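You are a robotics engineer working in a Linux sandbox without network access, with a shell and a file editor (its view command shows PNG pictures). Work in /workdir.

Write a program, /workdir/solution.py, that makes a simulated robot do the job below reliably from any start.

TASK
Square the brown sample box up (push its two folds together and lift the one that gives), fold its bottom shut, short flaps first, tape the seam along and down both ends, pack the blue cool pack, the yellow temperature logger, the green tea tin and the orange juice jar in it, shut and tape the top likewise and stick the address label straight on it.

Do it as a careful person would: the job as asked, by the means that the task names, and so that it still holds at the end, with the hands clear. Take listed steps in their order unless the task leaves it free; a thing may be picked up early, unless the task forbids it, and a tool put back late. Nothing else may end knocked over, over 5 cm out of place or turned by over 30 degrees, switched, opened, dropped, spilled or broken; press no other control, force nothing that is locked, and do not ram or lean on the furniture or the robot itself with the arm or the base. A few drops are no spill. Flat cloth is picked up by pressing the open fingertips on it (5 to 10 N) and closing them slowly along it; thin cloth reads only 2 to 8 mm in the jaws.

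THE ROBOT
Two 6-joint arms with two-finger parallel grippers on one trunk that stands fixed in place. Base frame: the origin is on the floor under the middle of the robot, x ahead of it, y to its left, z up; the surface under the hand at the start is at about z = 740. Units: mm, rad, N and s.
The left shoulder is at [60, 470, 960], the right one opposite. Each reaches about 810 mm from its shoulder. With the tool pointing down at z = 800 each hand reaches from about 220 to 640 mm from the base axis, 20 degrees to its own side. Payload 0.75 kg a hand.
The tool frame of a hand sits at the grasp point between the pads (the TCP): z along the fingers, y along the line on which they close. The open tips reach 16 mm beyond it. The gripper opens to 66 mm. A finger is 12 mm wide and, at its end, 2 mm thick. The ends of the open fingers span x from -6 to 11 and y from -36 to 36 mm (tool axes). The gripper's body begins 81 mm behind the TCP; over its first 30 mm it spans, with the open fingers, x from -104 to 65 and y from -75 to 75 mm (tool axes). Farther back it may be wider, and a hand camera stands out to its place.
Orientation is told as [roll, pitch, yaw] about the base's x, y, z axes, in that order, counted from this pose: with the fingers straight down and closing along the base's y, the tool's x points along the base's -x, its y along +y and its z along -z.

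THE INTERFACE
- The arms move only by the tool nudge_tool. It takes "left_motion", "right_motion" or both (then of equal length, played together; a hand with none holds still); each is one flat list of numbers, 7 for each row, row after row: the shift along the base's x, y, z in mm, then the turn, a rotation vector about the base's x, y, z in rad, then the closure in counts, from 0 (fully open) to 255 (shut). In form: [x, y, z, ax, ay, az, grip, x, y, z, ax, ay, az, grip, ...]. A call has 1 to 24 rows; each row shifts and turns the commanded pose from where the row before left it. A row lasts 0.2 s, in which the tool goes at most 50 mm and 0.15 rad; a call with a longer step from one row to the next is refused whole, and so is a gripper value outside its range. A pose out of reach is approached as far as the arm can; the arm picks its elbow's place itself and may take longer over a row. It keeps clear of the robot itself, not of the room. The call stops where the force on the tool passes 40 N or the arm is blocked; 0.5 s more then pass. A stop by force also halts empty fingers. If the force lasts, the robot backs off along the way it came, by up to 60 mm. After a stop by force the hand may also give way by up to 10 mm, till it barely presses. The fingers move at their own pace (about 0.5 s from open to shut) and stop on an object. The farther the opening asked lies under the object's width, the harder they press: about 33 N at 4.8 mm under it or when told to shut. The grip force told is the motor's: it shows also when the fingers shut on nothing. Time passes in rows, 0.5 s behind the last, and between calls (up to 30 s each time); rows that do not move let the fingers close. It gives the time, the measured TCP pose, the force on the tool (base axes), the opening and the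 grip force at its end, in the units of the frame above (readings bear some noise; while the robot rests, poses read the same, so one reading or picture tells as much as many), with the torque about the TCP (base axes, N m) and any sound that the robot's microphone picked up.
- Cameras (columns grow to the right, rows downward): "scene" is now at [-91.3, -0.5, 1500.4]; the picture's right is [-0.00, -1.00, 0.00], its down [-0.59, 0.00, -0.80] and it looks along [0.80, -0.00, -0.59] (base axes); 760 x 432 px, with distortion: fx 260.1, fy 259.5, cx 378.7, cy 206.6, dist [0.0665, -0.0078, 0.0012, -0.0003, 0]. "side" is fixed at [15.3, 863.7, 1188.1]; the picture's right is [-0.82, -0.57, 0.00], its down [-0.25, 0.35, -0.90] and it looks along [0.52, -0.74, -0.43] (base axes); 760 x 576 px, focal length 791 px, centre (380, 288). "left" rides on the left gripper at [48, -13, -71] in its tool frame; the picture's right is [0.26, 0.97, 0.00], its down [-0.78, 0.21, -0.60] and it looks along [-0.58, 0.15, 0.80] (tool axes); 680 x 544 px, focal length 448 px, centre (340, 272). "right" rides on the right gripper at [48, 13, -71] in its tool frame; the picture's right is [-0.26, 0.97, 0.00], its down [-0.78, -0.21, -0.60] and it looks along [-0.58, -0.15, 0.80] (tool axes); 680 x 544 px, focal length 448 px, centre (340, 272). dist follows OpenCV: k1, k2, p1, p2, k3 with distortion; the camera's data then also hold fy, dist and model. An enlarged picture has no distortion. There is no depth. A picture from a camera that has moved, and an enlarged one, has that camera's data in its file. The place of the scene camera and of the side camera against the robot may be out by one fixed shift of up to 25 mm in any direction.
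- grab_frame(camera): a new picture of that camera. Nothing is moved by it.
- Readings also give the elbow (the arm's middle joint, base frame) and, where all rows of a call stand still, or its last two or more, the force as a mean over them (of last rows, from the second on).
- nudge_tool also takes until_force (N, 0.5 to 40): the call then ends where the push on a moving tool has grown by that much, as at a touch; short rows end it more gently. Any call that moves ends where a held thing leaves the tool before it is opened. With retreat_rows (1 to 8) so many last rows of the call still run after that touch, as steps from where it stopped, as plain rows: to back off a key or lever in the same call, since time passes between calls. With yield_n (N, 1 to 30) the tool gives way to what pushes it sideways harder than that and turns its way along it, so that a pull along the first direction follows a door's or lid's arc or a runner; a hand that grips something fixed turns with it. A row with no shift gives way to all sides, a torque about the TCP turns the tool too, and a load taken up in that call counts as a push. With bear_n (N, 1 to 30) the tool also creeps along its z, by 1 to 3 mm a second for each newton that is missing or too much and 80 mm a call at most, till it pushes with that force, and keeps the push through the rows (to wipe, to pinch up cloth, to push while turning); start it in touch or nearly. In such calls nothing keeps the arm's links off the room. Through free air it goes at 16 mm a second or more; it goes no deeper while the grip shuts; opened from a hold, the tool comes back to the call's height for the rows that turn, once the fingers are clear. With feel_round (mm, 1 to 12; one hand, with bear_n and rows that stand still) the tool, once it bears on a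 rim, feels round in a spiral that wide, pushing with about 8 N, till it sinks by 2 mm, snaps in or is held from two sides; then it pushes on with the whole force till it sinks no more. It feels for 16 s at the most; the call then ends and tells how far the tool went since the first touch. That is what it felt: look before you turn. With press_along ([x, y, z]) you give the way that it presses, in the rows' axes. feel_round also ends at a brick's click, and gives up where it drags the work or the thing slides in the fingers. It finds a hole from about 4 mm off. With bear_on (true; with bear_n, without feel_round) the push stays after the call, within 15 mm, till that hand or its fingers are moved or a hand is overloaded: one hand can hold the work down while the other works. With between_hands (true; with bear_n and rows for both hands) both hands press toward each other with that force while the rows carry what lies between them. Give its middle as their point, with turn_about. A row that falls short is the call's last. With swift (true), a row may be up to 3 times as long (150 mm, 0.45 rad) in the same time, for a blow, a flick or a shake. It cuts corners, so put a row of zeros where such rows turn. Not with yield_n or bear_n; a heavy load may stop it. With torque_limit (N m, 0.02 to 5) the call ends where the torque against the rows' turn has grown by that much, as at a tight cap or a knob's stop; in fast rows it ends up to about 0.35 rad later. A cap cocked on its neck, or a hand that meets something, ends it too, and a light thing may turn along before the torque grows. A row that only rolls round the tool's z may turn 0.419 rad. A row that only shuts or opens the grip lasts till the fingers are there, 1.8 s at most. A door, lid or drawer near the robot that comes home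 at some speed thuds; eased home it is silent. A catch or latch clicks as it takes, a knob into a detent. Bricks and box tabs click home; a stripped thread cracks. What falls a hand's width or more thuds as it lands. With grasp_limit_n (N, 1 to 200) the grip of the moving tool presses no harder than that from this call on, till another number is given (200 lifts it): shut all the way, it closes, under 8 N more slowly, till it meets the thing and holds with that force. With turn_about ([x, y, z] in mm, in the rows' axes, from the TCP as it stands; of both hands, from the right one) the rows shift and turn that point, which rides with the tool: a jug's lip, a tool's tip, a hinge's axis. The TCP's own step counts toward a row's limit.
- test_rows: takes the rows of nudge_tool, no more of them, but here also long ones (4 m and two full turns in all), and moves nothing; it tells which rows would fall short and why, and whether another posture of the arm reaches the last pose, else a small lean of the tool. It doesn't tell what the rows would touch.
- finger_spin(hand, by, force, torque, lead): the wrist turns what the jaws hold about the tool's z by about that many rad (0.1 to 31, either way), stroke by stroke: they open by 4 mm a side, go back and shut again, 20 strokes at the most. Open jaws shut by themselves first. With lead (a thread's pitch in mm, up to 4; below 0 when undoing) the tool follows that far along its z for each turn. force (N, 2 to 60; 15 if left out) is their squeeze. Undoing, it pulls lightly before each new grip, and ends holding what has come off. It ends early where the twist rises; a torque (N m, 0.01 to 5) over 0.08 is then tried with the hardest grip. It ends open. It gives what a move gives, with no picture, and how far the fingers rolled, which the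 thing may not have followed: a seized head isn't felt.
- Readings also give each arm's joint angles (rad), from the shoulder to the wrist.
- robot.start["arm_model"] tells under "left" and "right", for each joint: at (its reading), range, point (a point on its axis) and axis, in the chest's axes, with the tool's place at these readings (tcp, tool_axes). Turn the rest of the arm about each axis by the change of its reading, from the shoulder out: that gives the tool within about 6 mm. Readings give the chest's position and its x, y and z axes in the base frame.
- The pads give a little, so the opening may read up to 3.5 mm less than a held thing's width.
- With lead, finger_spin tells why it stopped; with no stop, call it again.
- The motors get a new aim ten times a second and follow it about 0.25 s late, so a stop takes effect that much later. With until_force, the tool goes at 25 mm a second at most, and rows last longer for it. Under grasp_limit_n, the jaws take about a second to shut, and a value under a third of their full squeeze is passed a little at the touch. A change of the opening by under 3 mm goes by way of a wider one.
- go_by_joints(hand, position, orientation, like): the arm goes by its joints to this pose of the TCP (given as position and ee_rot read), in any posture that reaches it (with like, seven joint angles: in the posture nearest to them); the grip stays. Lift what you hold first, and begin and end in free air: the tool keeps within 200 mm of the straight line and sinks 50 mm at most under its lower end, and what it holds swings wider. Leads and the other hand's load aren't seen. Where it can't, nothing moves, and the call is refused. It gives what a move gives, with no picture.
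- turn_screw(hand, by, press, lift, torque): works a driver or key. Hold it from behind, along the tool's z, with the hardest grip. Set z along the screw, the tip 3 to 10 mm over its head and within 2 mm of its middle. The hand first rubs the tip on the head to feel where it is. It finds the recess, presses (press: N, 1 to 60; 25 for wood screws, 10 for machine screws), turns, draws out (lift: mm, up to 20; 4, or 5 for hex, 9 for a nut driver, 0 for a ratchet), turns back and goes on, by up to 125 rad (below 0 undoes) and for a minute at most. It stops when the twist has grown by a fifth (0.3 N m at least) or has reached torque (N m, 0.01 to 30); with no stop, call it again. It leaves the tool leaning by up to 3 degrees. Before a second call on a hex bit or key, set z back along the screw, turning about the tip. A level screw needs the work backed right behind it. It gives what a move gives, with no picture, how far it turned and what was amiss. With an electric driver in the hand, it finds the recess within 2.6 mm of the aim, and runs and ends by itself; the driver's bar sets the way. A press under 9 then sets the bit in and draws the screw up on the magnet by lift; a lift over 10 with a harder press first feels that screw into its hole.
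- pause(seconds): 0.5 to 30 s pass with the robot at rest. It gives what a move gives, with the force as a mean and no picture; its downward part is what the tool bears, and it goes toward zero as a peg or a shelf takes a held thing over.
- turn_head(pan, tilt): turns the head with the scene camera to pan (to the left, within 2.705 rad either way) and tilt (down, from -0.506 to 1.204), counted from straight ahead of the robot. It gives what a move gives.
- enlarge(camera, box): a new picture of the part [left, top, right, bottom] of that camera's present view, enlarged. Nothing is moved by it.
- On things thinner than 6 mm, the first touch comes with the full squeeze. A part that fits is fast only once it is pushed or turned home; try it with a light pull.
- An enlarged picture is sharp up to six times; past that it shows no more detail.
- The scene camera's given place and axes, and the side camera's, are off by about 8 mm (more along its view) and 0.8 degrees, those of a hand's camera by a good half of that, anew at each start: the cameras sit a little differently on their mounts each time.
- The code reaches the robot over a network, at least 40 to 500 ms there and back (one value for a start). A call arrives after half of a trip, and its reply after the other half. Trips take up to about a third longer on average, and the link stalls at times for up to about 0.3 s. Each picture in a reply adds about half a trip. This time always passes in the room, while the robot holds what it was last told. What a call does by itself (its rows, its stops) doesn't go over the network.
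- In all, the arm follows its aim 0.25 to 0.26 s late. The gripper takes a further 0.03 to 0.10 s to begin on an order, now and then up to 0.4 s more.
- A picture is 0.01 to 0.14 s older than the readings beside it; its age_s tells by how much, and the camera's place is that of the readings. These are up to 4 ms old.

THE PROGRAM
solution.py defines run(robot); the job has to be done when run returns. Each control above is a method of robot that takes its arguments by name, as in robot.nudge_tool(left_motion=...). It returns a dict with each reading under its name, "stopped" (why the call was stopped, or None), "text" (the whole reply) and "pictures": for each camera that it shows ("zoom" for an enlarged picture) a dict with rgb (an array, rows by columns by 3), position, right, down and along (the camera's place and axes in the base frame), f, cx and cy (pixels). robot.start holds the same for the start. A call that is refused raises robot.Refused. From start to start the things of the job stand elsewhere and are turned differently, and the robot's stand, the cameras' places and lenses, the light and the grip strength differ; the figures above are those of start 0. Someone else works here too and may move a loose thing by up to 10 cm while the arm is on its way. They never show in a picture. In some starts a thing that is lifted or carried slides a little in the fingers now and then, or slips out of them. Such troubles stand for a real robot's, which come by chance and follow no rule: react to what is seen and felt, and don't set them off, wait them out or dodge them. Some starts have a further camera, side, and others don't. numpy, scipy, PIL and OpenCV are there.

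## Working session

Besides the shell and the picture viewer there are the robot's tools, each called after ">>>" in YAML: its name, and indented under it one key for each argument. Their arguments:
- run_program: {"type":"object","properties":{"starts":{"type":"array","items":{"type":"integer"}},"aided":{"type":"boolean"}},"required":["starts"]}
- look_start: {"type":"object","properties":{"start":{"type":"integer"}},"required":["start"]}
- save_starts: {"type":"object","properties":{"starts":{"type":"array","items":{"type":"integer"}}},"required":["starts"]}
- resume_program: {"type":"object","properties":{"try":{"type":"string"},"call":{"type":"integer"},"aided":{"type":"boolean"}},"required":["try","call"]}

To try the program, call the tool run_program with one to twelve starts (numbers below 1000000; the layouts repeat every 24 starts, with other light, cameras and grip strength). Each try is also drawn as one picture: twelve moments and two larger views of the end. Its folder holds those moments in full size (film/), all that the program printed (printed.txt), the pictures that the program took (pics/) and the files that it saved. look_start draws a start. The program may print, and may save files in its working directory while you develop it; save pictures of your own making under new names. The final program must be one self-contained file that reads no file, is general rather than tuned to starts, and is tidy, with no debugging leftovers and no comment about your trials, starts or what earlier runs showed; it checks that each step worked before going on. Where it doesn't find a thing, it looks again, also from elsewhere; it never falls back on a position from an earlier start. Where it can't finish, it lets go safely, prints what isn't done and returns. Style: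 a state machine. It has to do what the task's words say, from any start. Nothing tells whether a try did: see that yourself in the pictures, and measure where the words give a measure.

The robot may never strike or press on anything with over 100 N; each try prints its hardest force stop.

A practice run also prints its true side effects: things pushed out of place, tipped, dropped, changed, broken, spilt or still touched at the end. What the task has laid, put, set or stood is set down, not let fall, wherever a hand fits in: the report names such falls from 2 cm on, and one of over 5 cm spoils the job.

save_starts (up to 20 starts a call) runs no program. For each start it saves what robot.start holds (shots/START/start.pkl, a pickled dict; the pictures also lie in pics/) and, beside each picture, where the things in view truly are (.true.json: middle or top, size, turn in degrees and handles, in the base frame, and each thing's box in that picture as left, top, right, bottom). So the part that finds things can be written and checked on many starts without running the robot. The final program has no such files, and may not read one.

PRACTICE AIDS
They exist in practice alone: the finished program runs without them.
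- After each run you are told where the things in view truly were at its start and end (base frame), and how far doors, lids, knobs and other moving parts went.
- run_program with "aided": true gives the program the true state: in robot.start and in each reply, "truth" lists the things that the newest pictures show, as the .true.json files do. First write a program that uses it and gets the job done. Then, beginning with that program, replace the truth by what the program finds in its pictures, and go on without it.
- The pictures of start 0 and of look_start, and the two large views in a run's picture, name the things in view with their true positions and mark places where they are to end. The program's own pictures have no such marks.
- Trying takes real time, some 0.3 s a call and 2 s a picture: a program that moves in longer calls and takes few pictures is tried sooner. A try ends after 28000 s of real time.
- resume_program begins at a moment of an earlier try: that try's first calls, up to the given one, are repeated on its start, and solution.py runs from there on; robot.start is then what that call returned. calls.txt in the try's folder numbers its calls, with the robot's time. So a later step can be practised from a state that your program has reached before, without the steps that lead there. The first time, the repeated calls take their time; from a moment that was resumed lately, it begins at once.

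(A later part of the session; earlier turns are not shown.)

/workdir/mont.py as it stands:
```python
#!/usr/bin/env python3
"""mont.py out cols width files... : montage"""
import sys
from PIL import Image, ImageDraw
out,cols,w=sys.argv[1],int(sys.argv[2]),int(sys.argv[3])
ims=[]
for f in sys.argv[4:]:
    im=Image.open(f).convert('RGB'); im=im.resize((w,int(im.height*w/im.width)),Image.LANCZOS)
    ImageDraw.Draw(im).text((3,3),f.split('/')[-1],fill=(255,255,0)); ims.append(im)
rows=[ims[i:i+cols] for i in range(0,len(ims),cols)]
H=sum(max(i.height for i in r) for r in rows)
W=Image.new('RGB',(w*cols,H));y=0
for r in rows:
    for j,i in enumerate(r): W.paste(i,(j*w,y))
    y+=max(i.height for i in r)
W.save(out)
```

```bash
cd /workdir && cat src/30_vision.py src/40_calibrate.py; cat b lg fv lv ed.py
```

```text
# ---------------------------------------------------------------- pictures

def camera_pose(picture):
    axes = np.column_stack([picture["right"], picture["down"], picture["along"]])
    return pose(picture["position"], Rotation.from_matrix(axes).as_matrix())


class View:
    """A picture, free of distortion, with the pose of its camera."""

    def __init__(self, picture, gains=(1, 1, 1)):
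        self.pose = camera_pose(picture)
        self.focal = vec(picture["f"], picture.get("fy", picture["f"]))
        self.centre = vec(picture["cx"], picture["cy"]) - 0.5
        self.rgb = np.uint8(np.clip(picture["rgb"] * vec(*gains) + 0.5, 0, 255))
        if picture.get("dist") is not None:
            lens = np.array([[self.focal[0], 0, self.centre[0]], [0, self.focal[1], self.centre[1]], [0, 0, 1]])
            self.rgb = cv2.undistort(self.rgb, lens, np.array(picture["dist"], float))
        self.joints = self.told = None
        self.masks = {}
        self.hidden = self.shaded = np.zeros(self.rgb.shape[:2], bool)      # by the robot, by other things

    @property
    def eye(self):
        return self.pose[:3, 3]

    def pixels(self, seen):
        """Pixels of points given in the camera's axes."""
        return seen[..., :2] / np.maximum(seen[..., 2:], 1.0) * self.focal + self.centre

    def project(self, points):
        return self.pixels(place(inverse(self.pose), points))

    def rays(self, pixels):
        flat = (np.asarray(pixels, float) - self.centre) / self.focal
        return np.concatenate([flat, np.ones_like(flat[..., :1])], -1) @ self.pose[:3, :3].T

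    def at_height(self, pixels, z):
        rays = self.rays(pixels)
        return self.eye + rays * (z - self.eye[2]) / rays[..., 2:]

    def plan(self, frame, half_x, half_y, cell, image=None):
        """The x-y plane of `frame` redrawn to scale: rows run along its x, columns along its y."""
        xs, ys = np.meshgrid(np.arange(-half_x, half_x + cell / 2, cell), np.arange(-half_y, half_y + cell / 2, cell),
                             indexing="ij")
        pixels = self.project(place(frame, np.dstack([xs, ys, 0 * xs]))).astype(np.float32)
        return cv2.remap(self.rgb if image is None else image, pixels[..., 0], pixels[..., 1], cv2.INTER_LINEAR)


def sample(image, pixels, outside=0.0):
    return ndimage.map_coordinates(image, [pixels[..., 1], pixels[..., 0]], order=1, cval=outside, output=float)


def paint(image, pixels, value):
    """Fills the convex hull of these pixels; gives the numbers of its corners."""
    order = cv2.convexHull(np.float32(pixels), returnPoints=False)[:, 0]
    cv2.fillConvexPoly(image, np.int32(np.clip(pixels[order], -9000, 9000).round()), value)
    return order


def finger_mask(arm, view, margin):
    """Where the fingers are in a picture of their own hand's camera."""
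    mask = np.zeros(view.rgb.shape[:2], np.uint8)
    for corners in arm.fingers():
        paint(mask, view.pixels(place(inverse(arm.mount), corners)), 1)
    return cv2.dilate(mask, np.ones((2 * margin + 1,) * 2, np.uint8))


def robot_mask(arms, view):
    """Where the robot itself is in a picture from its head."""
    mask = np.zeros(view.rgb.shape[:2], np.uint8)
    paint(mask, view.project([(x, y, 840) for x in (0, 192) for y in (-700, 700)]), 1)
    for arm in arms:
        for corners in arm.fingers():
            paint(mask, view.project(place(arm.now, corners)), 1)
        for *centre, radius in np.delete(arm.balls(arm.joints), len(HAND_BALLS) + np.arange(len(arm.load_balls)), axis=0):
            rim = [centre + (radius + 5) * view.pose[:3, :2] @ (cos(a), sin(a)) for a in range(0, 360, 30)]
            paint(mask, view.project(rim), 1)
    return cv2.dilate(mask, np.ones((5, 5), np.uint8))


def hsv(rgb):
    """Hue in degrees from -60 to 300, saturation and value from 0 to 1."""
    hue, saturation, value = cv2.split(cv2.cvtColor(rgb.astype(np.float32) / 255, cv2.COLOR_RGB2HSV))
    return (hue + 60) % 360 - 60, saturation, value


def white_balance(rgb):
    """The gains that make the table and the robot grey."""
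    _, saturation, value = hsv(rgb)
    grey = np.median([(70, 70, 70), *rgb[(saturation < 0.3) & (value > 0.12) & (value < 0.6)][::20]], axis=0)
    return grey.mean() / grey


def warmth(rgb):
    """High on card, low on the table and on the fingers."""
    smooth = cv2.GaussianBlur(rgb.astype(np.float32), (0, 0), 0.8)
    return smooth[..., 0] - 0.6 * smooth[..., 2]


def card_mask(rgb):
    hue, saturation, value = hsv(cv2.GaussianBlur(rgb, (0, 0), 0.8))
    return (hue > 14) & (hue < 46) & (saturation > 0.28) & (saturation < 0.72) & (value > 0.3)


class Edges:
    """Points along straight edges; each edge is (start, end, direction toward its darker side)."""

    def __init__(self, edges, spacing):
        points, along, outward, index = [], [], [], []
        for i, (start, end, dark) in enumerate(edges):
            count = max(2, int(np.linalg.norm(np.subtract(end, start)) / spacing))
            points.append(np.linspace(start, end, count))
            along += [unit(np.subtract(end, start))] * count
            outward += [dark] * count
            index += [i] * count
        self.points, self.along = np.vstack(points), np.array(along)
        self.outward, self.index = np.array(outward, float), np.array(index)

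    def search(self, view, seen_from, image, reach, hidden=None, contrast=14.0):
        """Looks across the edges, placed in the camera's axes by `seen_from`, for the steepest fall of `image`."""
        pixels = view.pixels(place(seen_from, self.points))
        tangent = view.pixels(place(seen_from, self.points + self.along)) - pixels
        normal = tangent[:, ::-1] * (1, -1) / (np.linalg.norm(tangent, axis=1, keepdims=True) + 1e-9)
        outward = view.pixels(place(seen_from, self.points + self.outward)) - pixels
        normal *= np.sign((outward * normal).sum(1, keepdims=True))
        offsets = np.arange(-reach - 1, reach + 1.01, 0.5)
        lines = pixels[:, None] + normal[:, None] * offsets[:, None]
        values = sample(image, lines, np.nan)
        if hidden is not None:
            values[sample(hidden, lines) > 0] = np.nan
        fall = np.nan_to_num(values[:, :-4] - values[:, 4:])
        peak = fall.max(1, keepdims=True)
        near = np.abs(np.arange(fall.shape[1]) - fall.argmax(1)[:, None]) < 4
        weight = np.maximum(fall - 0.6 * peak, 0) * near + 1e-9
        found = pixels + normal * ((weight * offsets[2:-2]).sum(1) / weight.sum(1))[:, None]
        good = peak[:, 0] > contrast
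        return Match(view, self.points[good], found[good], normal[good])


class Match:
    """Model points, and the edges that were found for them in a picture."""

    def __init__(self, view, points, found, normal):
        self.view, self.points, self.found, self.normal = view, points, found, normal

    def misses(self, seen_from):
        return ((self.view.pixels(place(seen_from, self.points)) - self.found) * self.normal).sum(1)


def robust_fit(misses, start, spread, scale, prior=None, rounds=4):
    """Least squares that discounts misses beyond `scale` and holds the values within `spread` of `prior`."""
    values, spread = np.array(start, float), np.asarray(spread, float)
    prior = np.zeros(len(values)) if prior is None else prior
    for _ in range(rounds):
        miss = misses(values)
        slopes = np.column_stack([(misses(values + d) - miss) * 1e3 for d in np.diag(spread * 1e-3)])
        change = np.zeros(len(values))
        for _ in range(4):
            weight = 1 / (scale ** 2 + (miss + slopes @ change) ** 2)
            change = -np.linalg.solve(slopes.T @ (slopes * weight[:, None]) + np.eye(len(values)) * 9,
                                      slopes.T @ (miss * weight) + (values - prior) / spread * 9)
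        values += change * spread
    return values
# ---------------------------------------------------------------- calibration on the flat box

LENGTH, WIDTH, HEIGHT, FLAP, CARD = 240.0, 170.0, 101.0, 86.8, 3.2
HALF_FLAT = (LENGTH + WIDTH) / 2
HALF_TUBE = HEIGHT / 2 + FLAP


def flat_box_edges(slots):
    """The outline of the flat box; its frame lies on the table under its middle, y along it."""
    edges = [((-48, HALF_FLAT, 7.5), (48, HALF_FLAT, 7.5), Y), ((-48, -HALF_FLAT, 13.5), (48, -HALF_FLAT, 13.5), -Y)]
    slot = HALF_FLAT - WIDTH
    for s in (1, -1):
        edges += [((s * HALF_TUBE, slot - 5, 13.5), (s * HALF_TUBE, 5 - HALF_FLAT, 13.5), s * X),
                  ((s * HALF_TUBE, slot + 5, 3.2), (s * HALF_TUBE, HALF_FLAT - 6, 3.2), s * X),
                  ((s * 54, 3 - HALF_FLAT, 13.5), (s * 135, 3 - HALF_FLAT, 13.5), -Y),
                  ((s * 54, HALF_FLAT - 3, 7.5), (s * 131, HALF_FLAT - 3, 7.5), Y)]
        if slots:
            edges += [((s * 54, slot + 3 * k, 13.5), (s * 131, slot + 3 * k, 13.5), -k * Y) for k in (1, -1)]
    return Edges(edges, 4.0)


def fingertip_edges(width):
    edges = []
    for s in (1, -1):
        y = s * (width / 2 - 0.1)
        edges += [((0.5, y, 16), (7.5, y, 16), Z), ((9.6, y, 14), (20.1, y, -14), -s * Y)]
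    return Edges(edges, 0.7)


def table_view(rig):
    return rig.head_view([(x, y, TABLE) for x in (230, 800) for y in (-680, 680)])


def spot_flat_box(view):
    """The flat box as the best-filled rectangle of card; gives its frame, or None."""
    cell, middle = 4.0, vec(450, 0)
    card = card_mask(view.plan(on_table(*middle, 0, 11), 440, 700, cell)).astype(np.float32)
    xs, ys = np.meshgrid(*[np.arange(-68, 69) * cell] * 2, indexing="ij")
    best = (0.0, None)
    for yaw in range(-60, 61, 3):
        beyond = np.maximum(np.abs(xs * cos(yaw) + ys * sin(yaw)) - HALF_TUBE,
                            np.abs(ys * cos(yaw) - xs * sin(yaw)) - HALF_FLAT)
        shape = (beyond < 0) - 2.0 * ((beyond >= 0) & (beyond < 16))
        score = cv2.filter2D(card, -1, shape / (beyond < 0).sum(), borderType=cv2.BORDER_CONSTANT)
        if score.max() > best[0]:
            at = middle + vec(*np.unravel_index(score.argmax(), score.shape)) * cell - (440, 700)
            best = (score.max(), on_table(*at, yaw))
    return best[1] if best[0] > 0.65 else None


def match_flat_box(view, seen_from, reaches, hidden=None):
    """Fits the flat box in one picture; gives the edges found, or None if they do not agree."""
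    image, centre, change = warmth(view.rgb), pose(seen_from[:3, 3]), np.zeros(6)

    def moved(values):
        return centre @ twist(values) @ inverse(centre) @ seen_from

    for reach in reaches:
        match = flat_box_edges(reach < 12).search(view, moved(change), image, reach, hidden)
        change = robust_fit(lambda v: match.misses(moved(v)), change, [40] * 3 + [5] * 3, max(reach / 5, 0.5), rounds=2)
    close = np.abs(match.misses(moved(change))) < 1.0
    return match if close.sum() > 130 and close.mean() > 0.6 else None


def calibration_poses(arm, flat, count):
    """Hand poses, as unlike one another as may be, from which its camera sees the flat box."""
    candidates = []
    for roll, pitch, yaw, distance in itertools.product((-10, 15, 35, 55), (-25, 0, 30), range(-120, 101, 40), (310, 400)):
        T = turn(X, -arm.sign * roll) @ turn(Y, pitch) @ turn(Z, -arm.sign * yaw) @ DOWN
        camera = T @ arm.mount
        T[:3, 3] = flat[:3, 3] - distance * camera[:3, 2] - camera[:3, 3]
        wrist, q = place(T, -HAND * Z), arm.joints_for(T)
        if (camera[2, 2] < -0.62 and T[2, 3] > 890 and 280 < T[0, 3] < 560 and 270 < wrist[0] < 560
                and room(q) > 0.12 and q[4] > 0.45):
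            candidates.append((q, T))
    if len(candidates) < count:
        raise Trouble("the box lies too far from the %s arm" % arm.side)
    joints = np.array([q for q, _ in candidates]) * (2, 1.5, 1, 1.5, 1.5, 0.7)
    chosen = [int(np.abs(joints - np.median(joints, axis=0)).sum(1).argmin())]
    while len(chosen) < count:
        chosen.append(int(np.linalg.norm(joints[:, None] - joints[chosen], axis=2).min(1).argmax()))
    return [candidates[i][1] for i in sorted(chosen, key=lambda i: joints[i, 5])]


def rest_pose(arm):
    return shift(300, arm.sign * 490, 1070) @ DOWN


def calibrate(rig, flat):
    """Finds how the arms' readings and the cameras are off; gives the flat box's true frame."""
    corners = place(flat, [(x, y, 0) for x in (-190, 190) for y in (-260, 260)])
    head = rig.head_view(corners)
    shots = []
    for arm, other in ((rig.right, rig.left), (rig.left, rig.right)):
        for T in calibration_poses(arm, flat, 9):
            rig.swing({arm: T})
            shots.append((arm, rig.hand_view(arm)))
        rig.swing({arm: rest_pose(arm)})
    after = rig.head_view(corners)
    if (card_mask(head.rgb) & ~card_mask(after.rgb)).sum() > 0.025 * card_mask(head.rgb).sum():
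        raise Trouble("the box was moved while I measured it")
    return adjust(rig, flat, head, shots)


def adjust(rig, flat, head, shots):
    """One fit of the box's place, the head camera and both arms to all the pictures."""
    arm_spread = [1, 0.6, 0.6, 2.5, 2.5, 4] + [5, 5, 3, 0.4, 0.4] + [7, 7, 7, 0.5, 0.5, 0.5]
    spread = [40, 40, 5] + [8, 8, 12, 0.8, 0.8, 0.8] + arm_spread * 2
    values = np.zeros(len(spread))

    def seen_from(v):
        box = flat @ shift(v[0], v[1], 0) @ turn(Z, v[2])
        rig.head_error = head.told @ twist(v[3:9]) @ inverse(head.told)
        rig.left.set_errors(v[9:26])
        rig.right.set_errors(v[26:43])
        cameras = [rig.head_error @ head.told] + [arm.corrected(view.told, view.joints) @ arm.mount for arm, view in shots]
        return [inverse(camera) @ box for camera in cameras] + [inverse(arm.mount) for arm in rig.arms]

    def misses(v):
        return np.concatenate([match.misses(T) for match, T in zip(matches, seen_from(v)) if match])

    for reaches, margin, tip_reach in (((60, 40, 20, 10, 5, 3), 0, 0), ((20, 10, 5, 3), 25, 30), ((4, 2), 12, 6)):
        guesses = seen_from(values)
        matches = [match_flat_box(head, guesses[0], [r for r in reaches if r < 30])]
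        matches += [match_flat_box(view, T, reaches, finger_mask(arm, view, margin) if margin else dark_parts(shots, arm))
                    for (arm, view), T in zip(shots, guesses[1:])]
        found = [sum(bool(match) and owner is arm for match, (owner, _) in zip(matches[1:], shots)) for arm in rig.arms]
        if not matches[0] or min(found) < 4:
            raise Trouble("I cannot make out the flat box's outline")
        for arm in rig.arms:
            views = [view for owner, view in shots if owner is arm]
            typical = np.mean([warmth(view.rgb) for view in views], axis=0)
            matches.append(tip_reach and fingertip_edges(arm.width).search(views[0], inverse(arm.mount), typical, tip_reach))
        for scale in (20, 5, 1) if reaches[0] > 10 else (1,):
            values = robust_fit(misses, values, spread, scale, rounds=2)
    if np.median(np.abs(misses(values))) > 1.5:
        raise Trouble("the pictures of the flat box do not agree")
    return flat @ shift(values[0], values[1], 0) @ turn(Z, values[2])


def dark_parts(shots, arm):
    """What never shows card in a hand's pictures: its own fingers."""
    card = np.any([card_mask(view.rgb) for owner, view in shots if owner is arm], axis=0)
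    return ndimage.binary_dilation(~card, iterations=5).astype(np.uint8)
#!/bin/bash
# b [experiment.py] : build solution.py (final form without argument) and dev/lib.py
cd /workdir
python3 - "$@" <<'P'
import sys,glob
src='\n\n\n'.join(open(f).read().strip('\n') for f in sorted(glob.glob('src/*.py')))+'\n'
open('dev/lib.py','w').write(src+open('dev/off.py').read())
if len(sys.argv)>1: src+=open('dev/tail.py').read()+''.join(open(f).read() for f in sys.argv[1:])
compile(src,'solution.py','exec'); open('solution.py','w').write(src)
P
#!/usr/bin/env python3
# lg run_start first last : per-call arm state from snapshots
import sys,pickle,glob
sys.path.insert(0,'/workdir/dev')
import lib
from lib import *
np.set_printoptions(precision=1,suppress=True,linewidth=220)
r=glob.glob('/workdir/runs/'+sys.argv[1].replace('_','_start'))[0]
class U(pickle.Unpickler):
    def persistent_load(s,n): return getattr(lib,n)
S=U(open(r+'/snaps.pkl','rb')).load()
for d in S:
    if int(sys.argv[2])<=d['n']<=int(sys.argv[3]):
        out=[]
        box=d['state'].get('box'); I=inverse(box.frame) if box is not None and box.frame is not None and len(sys.argv)>4 else np.eye(4)
        for x in d['arms']:
            a=Arm.__new__(Arm); a.__dict__.update(x); e=step(a.goal,a.now)
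            out.append(f"{a.side[0]} tip {place(I@a.now,TIP)} off {place(a.now,TIP)-place(a.goal,TIP)} r{np.degrees(e[3:])} F{a.force} w{a.width:.0f} q4 {a.joints[4]:.2f}")
        print(d['n'],'%.0f'%d['key'][0],' | '.join(out))
#!/usr/bin/env python3
# fv run_start:call ... : overlays of saved fits -> v/m.png
import sys; sys.path.insert(0,'/workdir/dev')
from lib import *
ims=[]
for a in sys.argv[1:]:
    run,ns=a.split(':')
    for n in ns.split(','):
        f=[f for f in loadfits(run) if f['n']==int(n)][-1]; t,vs=openfit(f)
        for v in vs: im=overlay(v,t,*f['r'][1:]); cv2.putText(im,f'{run}:{n}',(4,16),0,.55,(255,255,0),1); ims.append(im)
grid(ims,3,480)
#!/bin/bash
# lv [pattern] [cols] [width] [run] : montage of the last run's views + its last film frame
cd /workdir; r=${4:-$(ls runs | tail -1)}
python3 mont.py v/m.png ${2:-3} ${3:-520} $(ls runs/$r/views/${1:-*}.png) runs/$r/film/$(ls runs/$r/film | tail -1)
def sub(f,*pairs):
    f=[g for g in __import__('glob').glob('/workdir/src/*.py') if g.split('/')[-1].startswith(str(f))][0] if isinstance(f,int) else '/workdir/'+f
    s=open(f).read()
    for a,b in zip(pairs[::2],pairs[1::2]):
        assert s.count(a)==1,(s.count(a),a)
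        s=s.replace(a,b)
    open(f,'w').write(s)
def redef(f,name,text):
    """replace def/class `name` (top level or method) by text"""
    import re,glob
    f=[g for g in glob.glob('/workdir/src/*.py') if g.split('/')[-1].startswith(str(f))][0]; s=open(f).read()
    m=list(re.finditer(r'^( *)(def|class) %s\b.*\n(?:(?:\1 +.*)?\n)*'%name,s,re.M)); assert len(m)==1,(name,len(m)); m=m[0]
    body=m.group(0); tail=body[len(body.rstrip('\n')):]
    open(f,'w').write(s[:m.start()]+(text.strip('\n')+tail if text else '')+s[m.end():])
```

```bash
cd /workdir && for s in 3 0 9; do echo "--- $s"; cut -c1-260 runs/040_start$s/notes.txt | tail -22; done; ls runs/040_start0 runs/040_start0/film
```

```text
--- 3
== survey lying call 0 t 0 cpu 1
gauge [-3.8  3.8  0.   0.   0.   0.1]
== make_room lying call 46 t 83 cpu 9
  47 see box q 0.97 moved 1.1 [410.8 173.3] 0.0 [2. 0. 0. 0. 0.] br[-4.7 86.  -0.1] le[  2.3 121.   -0.1] lw=2
  49 see box q 0.97 moved 0.9 [410.8 172.9] -0.3 [2. 0. 0. 0. 0.] br[-4.7 86.3 -0.1] ba[  5.3 -83.7  -1.1] le[  2.3 121.3   0.1] bw=178 lw=2
    51 press l 4N off [ 1.1 -2.1  1.6] F [-0.8 -0.6 16.4] r 4N off [2.4 1.2 1.6] F [-2.8 -4.7 19.9]
    53 press l 0N off [1.7 1.1 2.2] F [ 2.5 -2.  -3.3] r 0N off [1.6 4.7 2.7] F [ 4.7  6.  -1.8]
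  55 see box q 0.63 moved 5.9 [320.8 138.3] 7.1 [2. 0. 0. 0. 0.] br[-4.7 84.6 -2.2] ba[  5.3 -85.3   0.7] le[  2.3 118.7  -3.4] bw=178 lw=2
== square_up lying call 56 t 101 cpu 11
  60 see box q 0.98 moved 3.2 [323.  136.5] 6.1 [2. 0. 0. 0. 0.] br[-4.7 86.7 -0.2] ba[  5.3 -83.3  -0.5] le[  2.3 120.8  -0.8] bw=178 lw=2
    65 press l 19N off [ 1.6 -0.8  0.8] F [-6.9 22.8 10.6] r 20N off [1.4 0.7 0.9] F [ -0.8 -23.5   1.4]
span 0 413.94862269538174 403.0663004522976
  73 see box q 0.92 moved 56.8 [333.   45.6] 7.2 [64.9  0.   0.   0.   0. ] br[-78.7  35.7  -0. ] ba[ 78.3 -36.8   0. ] le[  0.3 121.3  -0.7] ri[  -0.7 -122.5   -0.3] bw=116 lw=64 rw=64
== stand_up lying call 74 t 143 cpu 11
  79 see box q 0.93 moved 0.5 [332.6  45.7] 7.3 [64.9  0.   0.   0.   0. ] br[-78.7  35.5  -0.4] ba[ 78.3 -37.1  -0.3] le[  0.3 121.1  -1.2] ri[  -0.7 -122.8   -0.6] bw=116 lw=64 rw=64
    82 press l 6N off [ 0.4 -3.3  0.4] F [-4.1  4.6  2.4] r 6N off [-0.4  4.2 -0.9] F [-4.3 -2.9  1.5]
    88 press l 0N off [ 1.7 -3.4  2.8] F [-4.2  1.1  5.8] r 0N off [ 0.3  2.3 -0.4] F [-2.4 -1.2  1.4]
--- 0
== survey lying call 0 t 0 cpu 1
gauge [ 1.  -1.9  0.   0.   0.   0.5]
== make_room lying call 46 t 73 cpu 9
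  47 see box q 0.96 moved 1.3 [488.3 139.9] -9.4 [2. 0. 0. 0. 0.] br[-4.7 85.7 -0.4] 
  49 see box q 0.99 moved 0.5 [488.3 139.8] -9.6 [2. 0. 0. 0. 0.] br[-4.7 85.8 -0.3] ba[  5.3 -83.8  -0.2] le[  2.3 121.3  -0.1] bw=178 lw=2
    51 press l 4N off [ 0.1 -1.4  1.2] F [-4.1  2.  15.3] r 4N off [-0.9  1.2  2.4] F [ 0.4  0.4 16.7]
    53 press l 0N off [ 4.2 -1.3  2.8] F [ 7.  -3.3 -1.9] r 0N off [1.8 1.8 2.5] F [ 4.1  3.4 -0.6]
  55 see box q 0.98 moved 4.5 [473.4 139.8] -10.0 [2. 0. 0. 0. 0.] br[-4.7 86.6 -0. ] ba[  5.3 -83.2  -0.1] le[  2.3 121.1   0.3] bw=178 lw=2
== square_up lying call 56 t 86 cpu 9
  58 see box q 0.98 moved 0.2 [473.5 139.7] -10.0 [2. 0. 0. 0. 0.] br[-4.7 86.7  0.1] ba[  5.3 -83.1  -0. ] le[  2.3 121.3   0.4] bw=178 lw=2
    63 press l 19N off [ 3.8 -0.9  1.2] F [-7.7 24.4 15.8] r 20N off [0.5 0.4 3.2] F [-11.2 -28.    1.3]
span 0 414.7799610131493 403.51904966075057
  73 see box q 0.83 moved inf [455.4  50.4] -8.8 [62.6  0.   0.   0.   0. ] br[-77.2  39.   -0.2] ba[ 76.8 -39.1   0.1] le[  0.8 121.    0.1] ri[  -1.2 -122.3    0.5] bw=117 lw=63 rw=63
== stand_up lying call 74 t 123 cpu 10
  79 see box q 0.85 moved 8.7 [456.2  61.1] -9.5 [58.5  0.   0.   0.   0. ] br[-74.1  43.5   0.5] ba[ 73.9 -44.8   0.2] le[  0.9 120.8  -0.1] ri[  -1.1 -121.9   -0.1] bw=122 lw=58 rw=58
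    82 press l 6N off [-2.7 -5.3  0.8] F [-2.5  2.4  2.3] r 6N off [-0.7  4.4 -1.9] F [-4.8 -4.5  1.1]
    88 press l 0N off [-2.2 -2.2  1.3] F [ 0.7 -1.2  3.6] r 0N off [ 0.6  3.2 -1.9] F [-1.5 -0.9  1.5]
--- 9
== survey lying call 0 t 0 cpu 1
gauge [-6.2  2.5  0.   0.   0.  -0.3]
== make_room lying call 46 t 66 cpu 9
  47 see box q 0.91 moved 0.8 [374.3  18. ] -4.0 [2. 0. 0. 0. 0.] br[-4.7 84.7  0.4] 
  49 see box q 0.94 moved 0.4 [374.6  17.7] -4.1 [2. 0. 0. 0. 0.] br[-4.7 84.9  0.6] ba[  5.3 -85.5   1.3] le[  2.3 120.   -0. ] bw=178 lw=2
    51 press l 4N off [-0.1 -1.3  0.9] F [-1.9  2.  15.5] r 4N off [-0.4  0.9  1.1] F [-1.7 -0.8 19.4]
    53 press l 0N off [3.  1.1 1.7] F [ 4.  -4.2 -2.2] r 0N off [1.1 2.6 2.2] F [ 4.5  3.3 -1.2]
  55 see box q 0.77 moved 3.7 [354.9  10.6] -2.5 [2. 0. 0. 0. 0.] br[-4.7 84.2 -1. ] ba[  5.3 -86.1   2.3] le[  2.3 119.2  -1.6] bw=178 lw=2
== square_up lying call 56 t 79 cpu 9
  58 see box q 0.90 moved 0.9 [355.3  10. ] -2.8 [2. 0. 0. 0. 0.] br[-4.7 84.8 -0.6] ba[  5.3 -85.5   1.9] le[  2.3 119.8  -1. ] bw=178 lw=2
    63 press l 19N off [ 4.  -2.   1.2] F [-2.2 22.8  6.2] r 20N off [1.1 0.5 0.9] F [ -7.  -24.6   0.5]
span 0 413.0465005792172 402.48430243249334
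  71 see box q 0.91 moved 61.4 [350.  -72.9] -2.0 [60.9  0.   0.   0.   0. ] br[-76.   41.   -0.5] ba[ 76.  -42.    0.1] le[  1.  121.   -0.1] ri[  -1.  -122.1    0.7] bw=119 lw=61 rw=61
== stand_up lying call 72 t 114 cpu 10
  77 see box q 0.94 moved 11.6 [352.1 -60. ] -3.8 [56.3  0.   0.   0.   0. ] br[-72.4  46.9   1.5] ba[ 72.6 -47.3   1.7] le[  1.6 121.    2. ] ri[  -1.4 -121.4    2.2] bw=124 lw=56 rw=56
    80 press l 6N off [-0.5 -4.   3.1] F [-2.2  5.2  3. ] r 6N off [-0.   2.2 -0.7] F [-3.3 -3.1  2.1]
    86 press l 0N off [4.2 2.2 4.5] F [-2.6  4.1  4.2] r 0N off [ 2.4 -0.7  1.9] F [-2.4 -3.8  1.9]
runs/040_start0:
calls.txt
film
film.png
fits.pkl
log.pkl
notes.txt
pics
printed.txt
snaps.pkl
solution.py
views

runs/040_start0/film:
00_0s.png
01_11s.png
02_31s.png
03_43s.png
04_55s.png
05_71s.png
06_90s.png
07_101s.png
08_114s.png
09_128s.png
10_152s.png
11_167s.png
```

```bash
cd /workdir && ./lg 040_3 65 90 b; python3 mont.py v/m.png 3 560 runs/040_start3/film/0[7-9]* runs/040_start3/film/1* runs/040_start0/film/10* ; cat runs/040_start3/printed.txt
```

```text
65 117 l tip [  1.5 124.9   2.8] off [ 1.6 -0.8  0.8] r[-0.  -0.3  0.4] F[-6.9 22.8 10.6] w66 q4 -0.40 | r tip [   1.5 -255.1    8.3] off [1.4 0.7 0.9] r[-0.3 -0.1  0.2] F[ -0.8 -23.5   1.4] w66 q4 0.70
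66 120 l tip [  2.  124.5   2.8] off [ 2.1 -1.1  0.8] r[-0.1 -0.2  0.4] F[-7.8 22.2 10. ] w66 q4 -0.40 | r tip [   4.1 -252.9   37.2] off [3.9 1.9 0. ] r[-0.2 -0.4 -0.2] F[ -0.2 -21.   -3.4] w66 q4 0.76
67 124 l tip [  2.3 123.8   2.8] off [ 2.5 -1.8  0.8] r[-0.3 -0.4  0.3] F[-3.7 11.4  8.2] w66 q4 -0.40 | r tip [   2.2 -236.    87. ] off [ 2.2 -0.2 -0.2] r[-0.  -0.1 -0.1] F[ -0.2 -13.4   0.2] w66 q4 0.91
68 126 l tip [-0.4 96.3  4.8] off [-0.6  1.6 -1.2] r[0.4 0.2 0.5] F[-3.7  8.8  1.3] w66 q4 -0.38 | r tip [   0.7 -220.3  138.5] off [ 1.  -2.6 -2.5] r[-0.2  0.2 -0. ] F[-1.1 -6.2 -1. ] w66 q4 1.07
69 129 l tip [-1.3 10.7  5.1] off [-1.5  1.5 -2.8] r[0.7 0.4 0.3] F[1.8 2.2 0.4] w66 q4 -0.86 | r tip [  -0.1 -190.7  172.2] off [-0.3  1.8  2.7] r[ 0.6 -0.1 -0.2] F[-5.7 -6.9  7.6] w66 q4 1.18
70 134 l tip [ -0.  189.8 169.5] off [-0.1  0.7  1.7] r[ 0.  -0.1  0.2] F[ 0.9 -1.2 -5.1] w66 q4 -1.16 | r tip [  -0.2 -190.   170.3] off [-0.5  2.4  0.9] r[ 0.3 -0.1 -0.2] F[-3.8 -4.2  5.8] w66 q4 1.18
71 137 l tip [  1.  190.1 170.2] off [0.9 1.2 2.4] r[ 0.  -0.2  0.2] F[ 1.4 -1.6 -5.7] w66 q4 -1.16 | r tip [  -0.8 -105.5  127.9] off [-0.6 -1.4 -7.1] r[-0.6  0.5  0. ] F[1.8 2.3 4. ] w66 q4 0.95
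72 141 l tip [  1.5 190.5 170.9] off [1.4 1.6 3.1] r[ 0.  -0.4  0.1] F[ 1.6 -0.7 -3.8] w66 q4 -1.16 | r tip [   0.3 -249.6  230.3] off [ 0.4 -0.3  0.6] r[ 0.4  0.2 -0.2] F[6.1 6.3 0.6] w66 q4 1.30
74 143 l tip [  7.  286.8 171.2] off [1.5 1.6 3.3] r[ 0.  -0.5  0.1] F[ 2.   0.3 -3.6] w66 q4 -1.17 | r tip [  -3.5 -153.5  230.3] off [ 0.1 -0.7  0.6] r[ 0.2  0.2 -0.1] F[5.1 5.6 0.4] w66 q4 1.30
75 145 l tip [-13.7 130.2 138.4] off [-2.   2.3 -2.2] r[ 0.   0.  -0.1] F[-3.6  3.5  3.2] w52 q4 -0.89 | r tip [  -3.9 -154.1  230.4] off [-0.2 -1.4  0.7] r[ 0.2  0.2 -0.1] F[ 4.1  5.5 -0.5] w66 q4 1.30
76 148 l tip [-12.5 129.9 138.1] off [-0.7  2.2 -2.5] r[ 0.4 -0.  -0.1] F[-1.6  2.5  1.9] w52 q4 -0.89 | r tip [ 202.8 -267.4  269.5] off [ 1.  -0.9 -0.9] r[ 0.5  0.5 -0.5] F[1.5 1.4 1.2] w52 q4 0.22
78 152 l tip [-12.1 129.5 138.1] off [-0.4  1.8 -2.5] r[ 0.4 -0.1 -0.1] F[-1.6  1.2  1.5] w52 q4 -0.89 | r tip [ -15.  -199.1  141.6] off [-3.   0.4  1. ] r[-0.  -0.   0.2] F[2.2 0.3 2. ] w52 q4 -1.03
80 154 l tip [-12.3 109.   80.7] off [-0.2 -0.7  0.1] r[-0.1  0.  -0.1] F[-2.7  2.7  3.8] w52 q4 -0.94 | r tip [ -10.8 -183.4   79.5] off [ 1.4 -1.5 -1.2] r[-0.1  0.2 -0. ] F[-4.1 -3.1  2.7] w52 q4 -1.00
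81 156 l tip [-11.7  87.5  80.2] off [ 0.4 -0.1 -0.5] r[0.3 0.1 0.3] F[-4.   5.5  3.8] w52 q4 -0.90 | r tip [ -10.5 -160.6   78.5] off [ 1.6 -0.7 -2.2] r[-0.4  0.1 -0.2] F[-4.2 -4.3  1.1] w52 q4 -0.96
82 157 l tip [-12.   84.4  81.1] off [ 0.4 -3.3  0.4] r[ 0.2  0.1 -0. ] F[-4.1  4.6  2.4] w52 q4 -0.90 | r tip [ -11.9 -155.6   79.8] off [-0.4  4.2 -0.9] r[-0.2  0.1  0.2] F[-4.3 -2.9  1.5] w52 q4 -0.96
83 159 l tip [-12.   83.6 174.8] off [ 0.5 -4.   4.1] r[-0.2 -0.4  0.2] F[ 0.4  0.8 -5.7] w52 q4 -0.77 | r tip [ -13.2 -153.8  172.9] off [-1.9  5.8  2.2] r[0.3 0.2 0.8] F[-0.7 -2.3 -5. ] w52 q4 -0.98
84 161 l tip [  5.9  84.3 190.7] off [ 0.1 -5.4  9.2] r[-0.9 -1.2 -0.5] F[-5.4  0.6  7.3] w51 q4 -1.14 | r tip [  -6.1 -153.3  174.4] off [-3.1  3.8 -1.3] r[ 0.  -0.2  0.4] F[-6.  -3.8  0.4] w52 q4 -1.25
85 163 l tip [ 28.9  85.7 200.1] off [ 1.  -5.4 12.4] r[-1.4 -1.7 -0.3] F[-4.7  0.8 12. ] w51 q4 -1.38 | r tip [   6.7 -151.9  181.9] off [-0.9  3.3 -0. ] r[-0.2 -0.7  0.3] F[ 2.  -1.9  2.9] w52 q4 -1.39
86 164 l tip [ 51.1  87.2 203.3] off [ 0.3 -5.  15. ] r[-1.5 -1.9 -0.6] F[-4.9  0.5 15.8] w50 q4 -1.48 | r tip [  21.7 -151.3  187.7] off [ 1.3  2.1 -0.6] r[-0.2 -0.3  0.3] F[ 5.5 -3.7 -3.1] w52 q4 -1.39
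87 166 l tip [ 50.4  87.3 152.2] off [-0.5 -5.   3.9] r[-0.1 -0.6 -0.5] F[-3.6  3.3  4.4] w52 q4 -1.49 | r tip [  17.8 -148.1  148.6] off [-3.   4.7  0.3] r[-0.3 -0.   0.5] F[-4.  -4.9  2.1] w52 q4 -1.41
88 167 l tip [ 52.7  88.6 151.1] off [ 1.7 -3.4  2.8] r[-0.3 -0.5 -0.2] F[-4.2  1.1  5.8] w52 q4 -1.49 | r tip [  20.7 -150.9  147.9] off [ 0.3  2.3 -0.4] r[-0.1 -0.3  0.1] F[-2.4 -1.2  1.4] w52 q4 -1.42
89 170 l tip [  0.2 162.  209.7] off [ 0.2 -1.7  1.4] r[ 0.3 -0.3  0. ] F[ 4.7 -2.5 -3.9] w52 q4 -1.51 | r tip [   0.8 -162.8  209.9] off [0.8 0.9 1.6] r[-0.2 -0.2 -0.1] F[ 4.6  2.4 -4.2] w52 q4 -1.44
ended in stand_up bottom call 104
EXC Trouble('the left arm does not reach') [('main', 1808), ('stand_up', 1485), ('_s', 1778), ('see', 1202), ('search_views', 1191), ('swing', 1217), ('swing', 432)]
real 151 cpu 14
```

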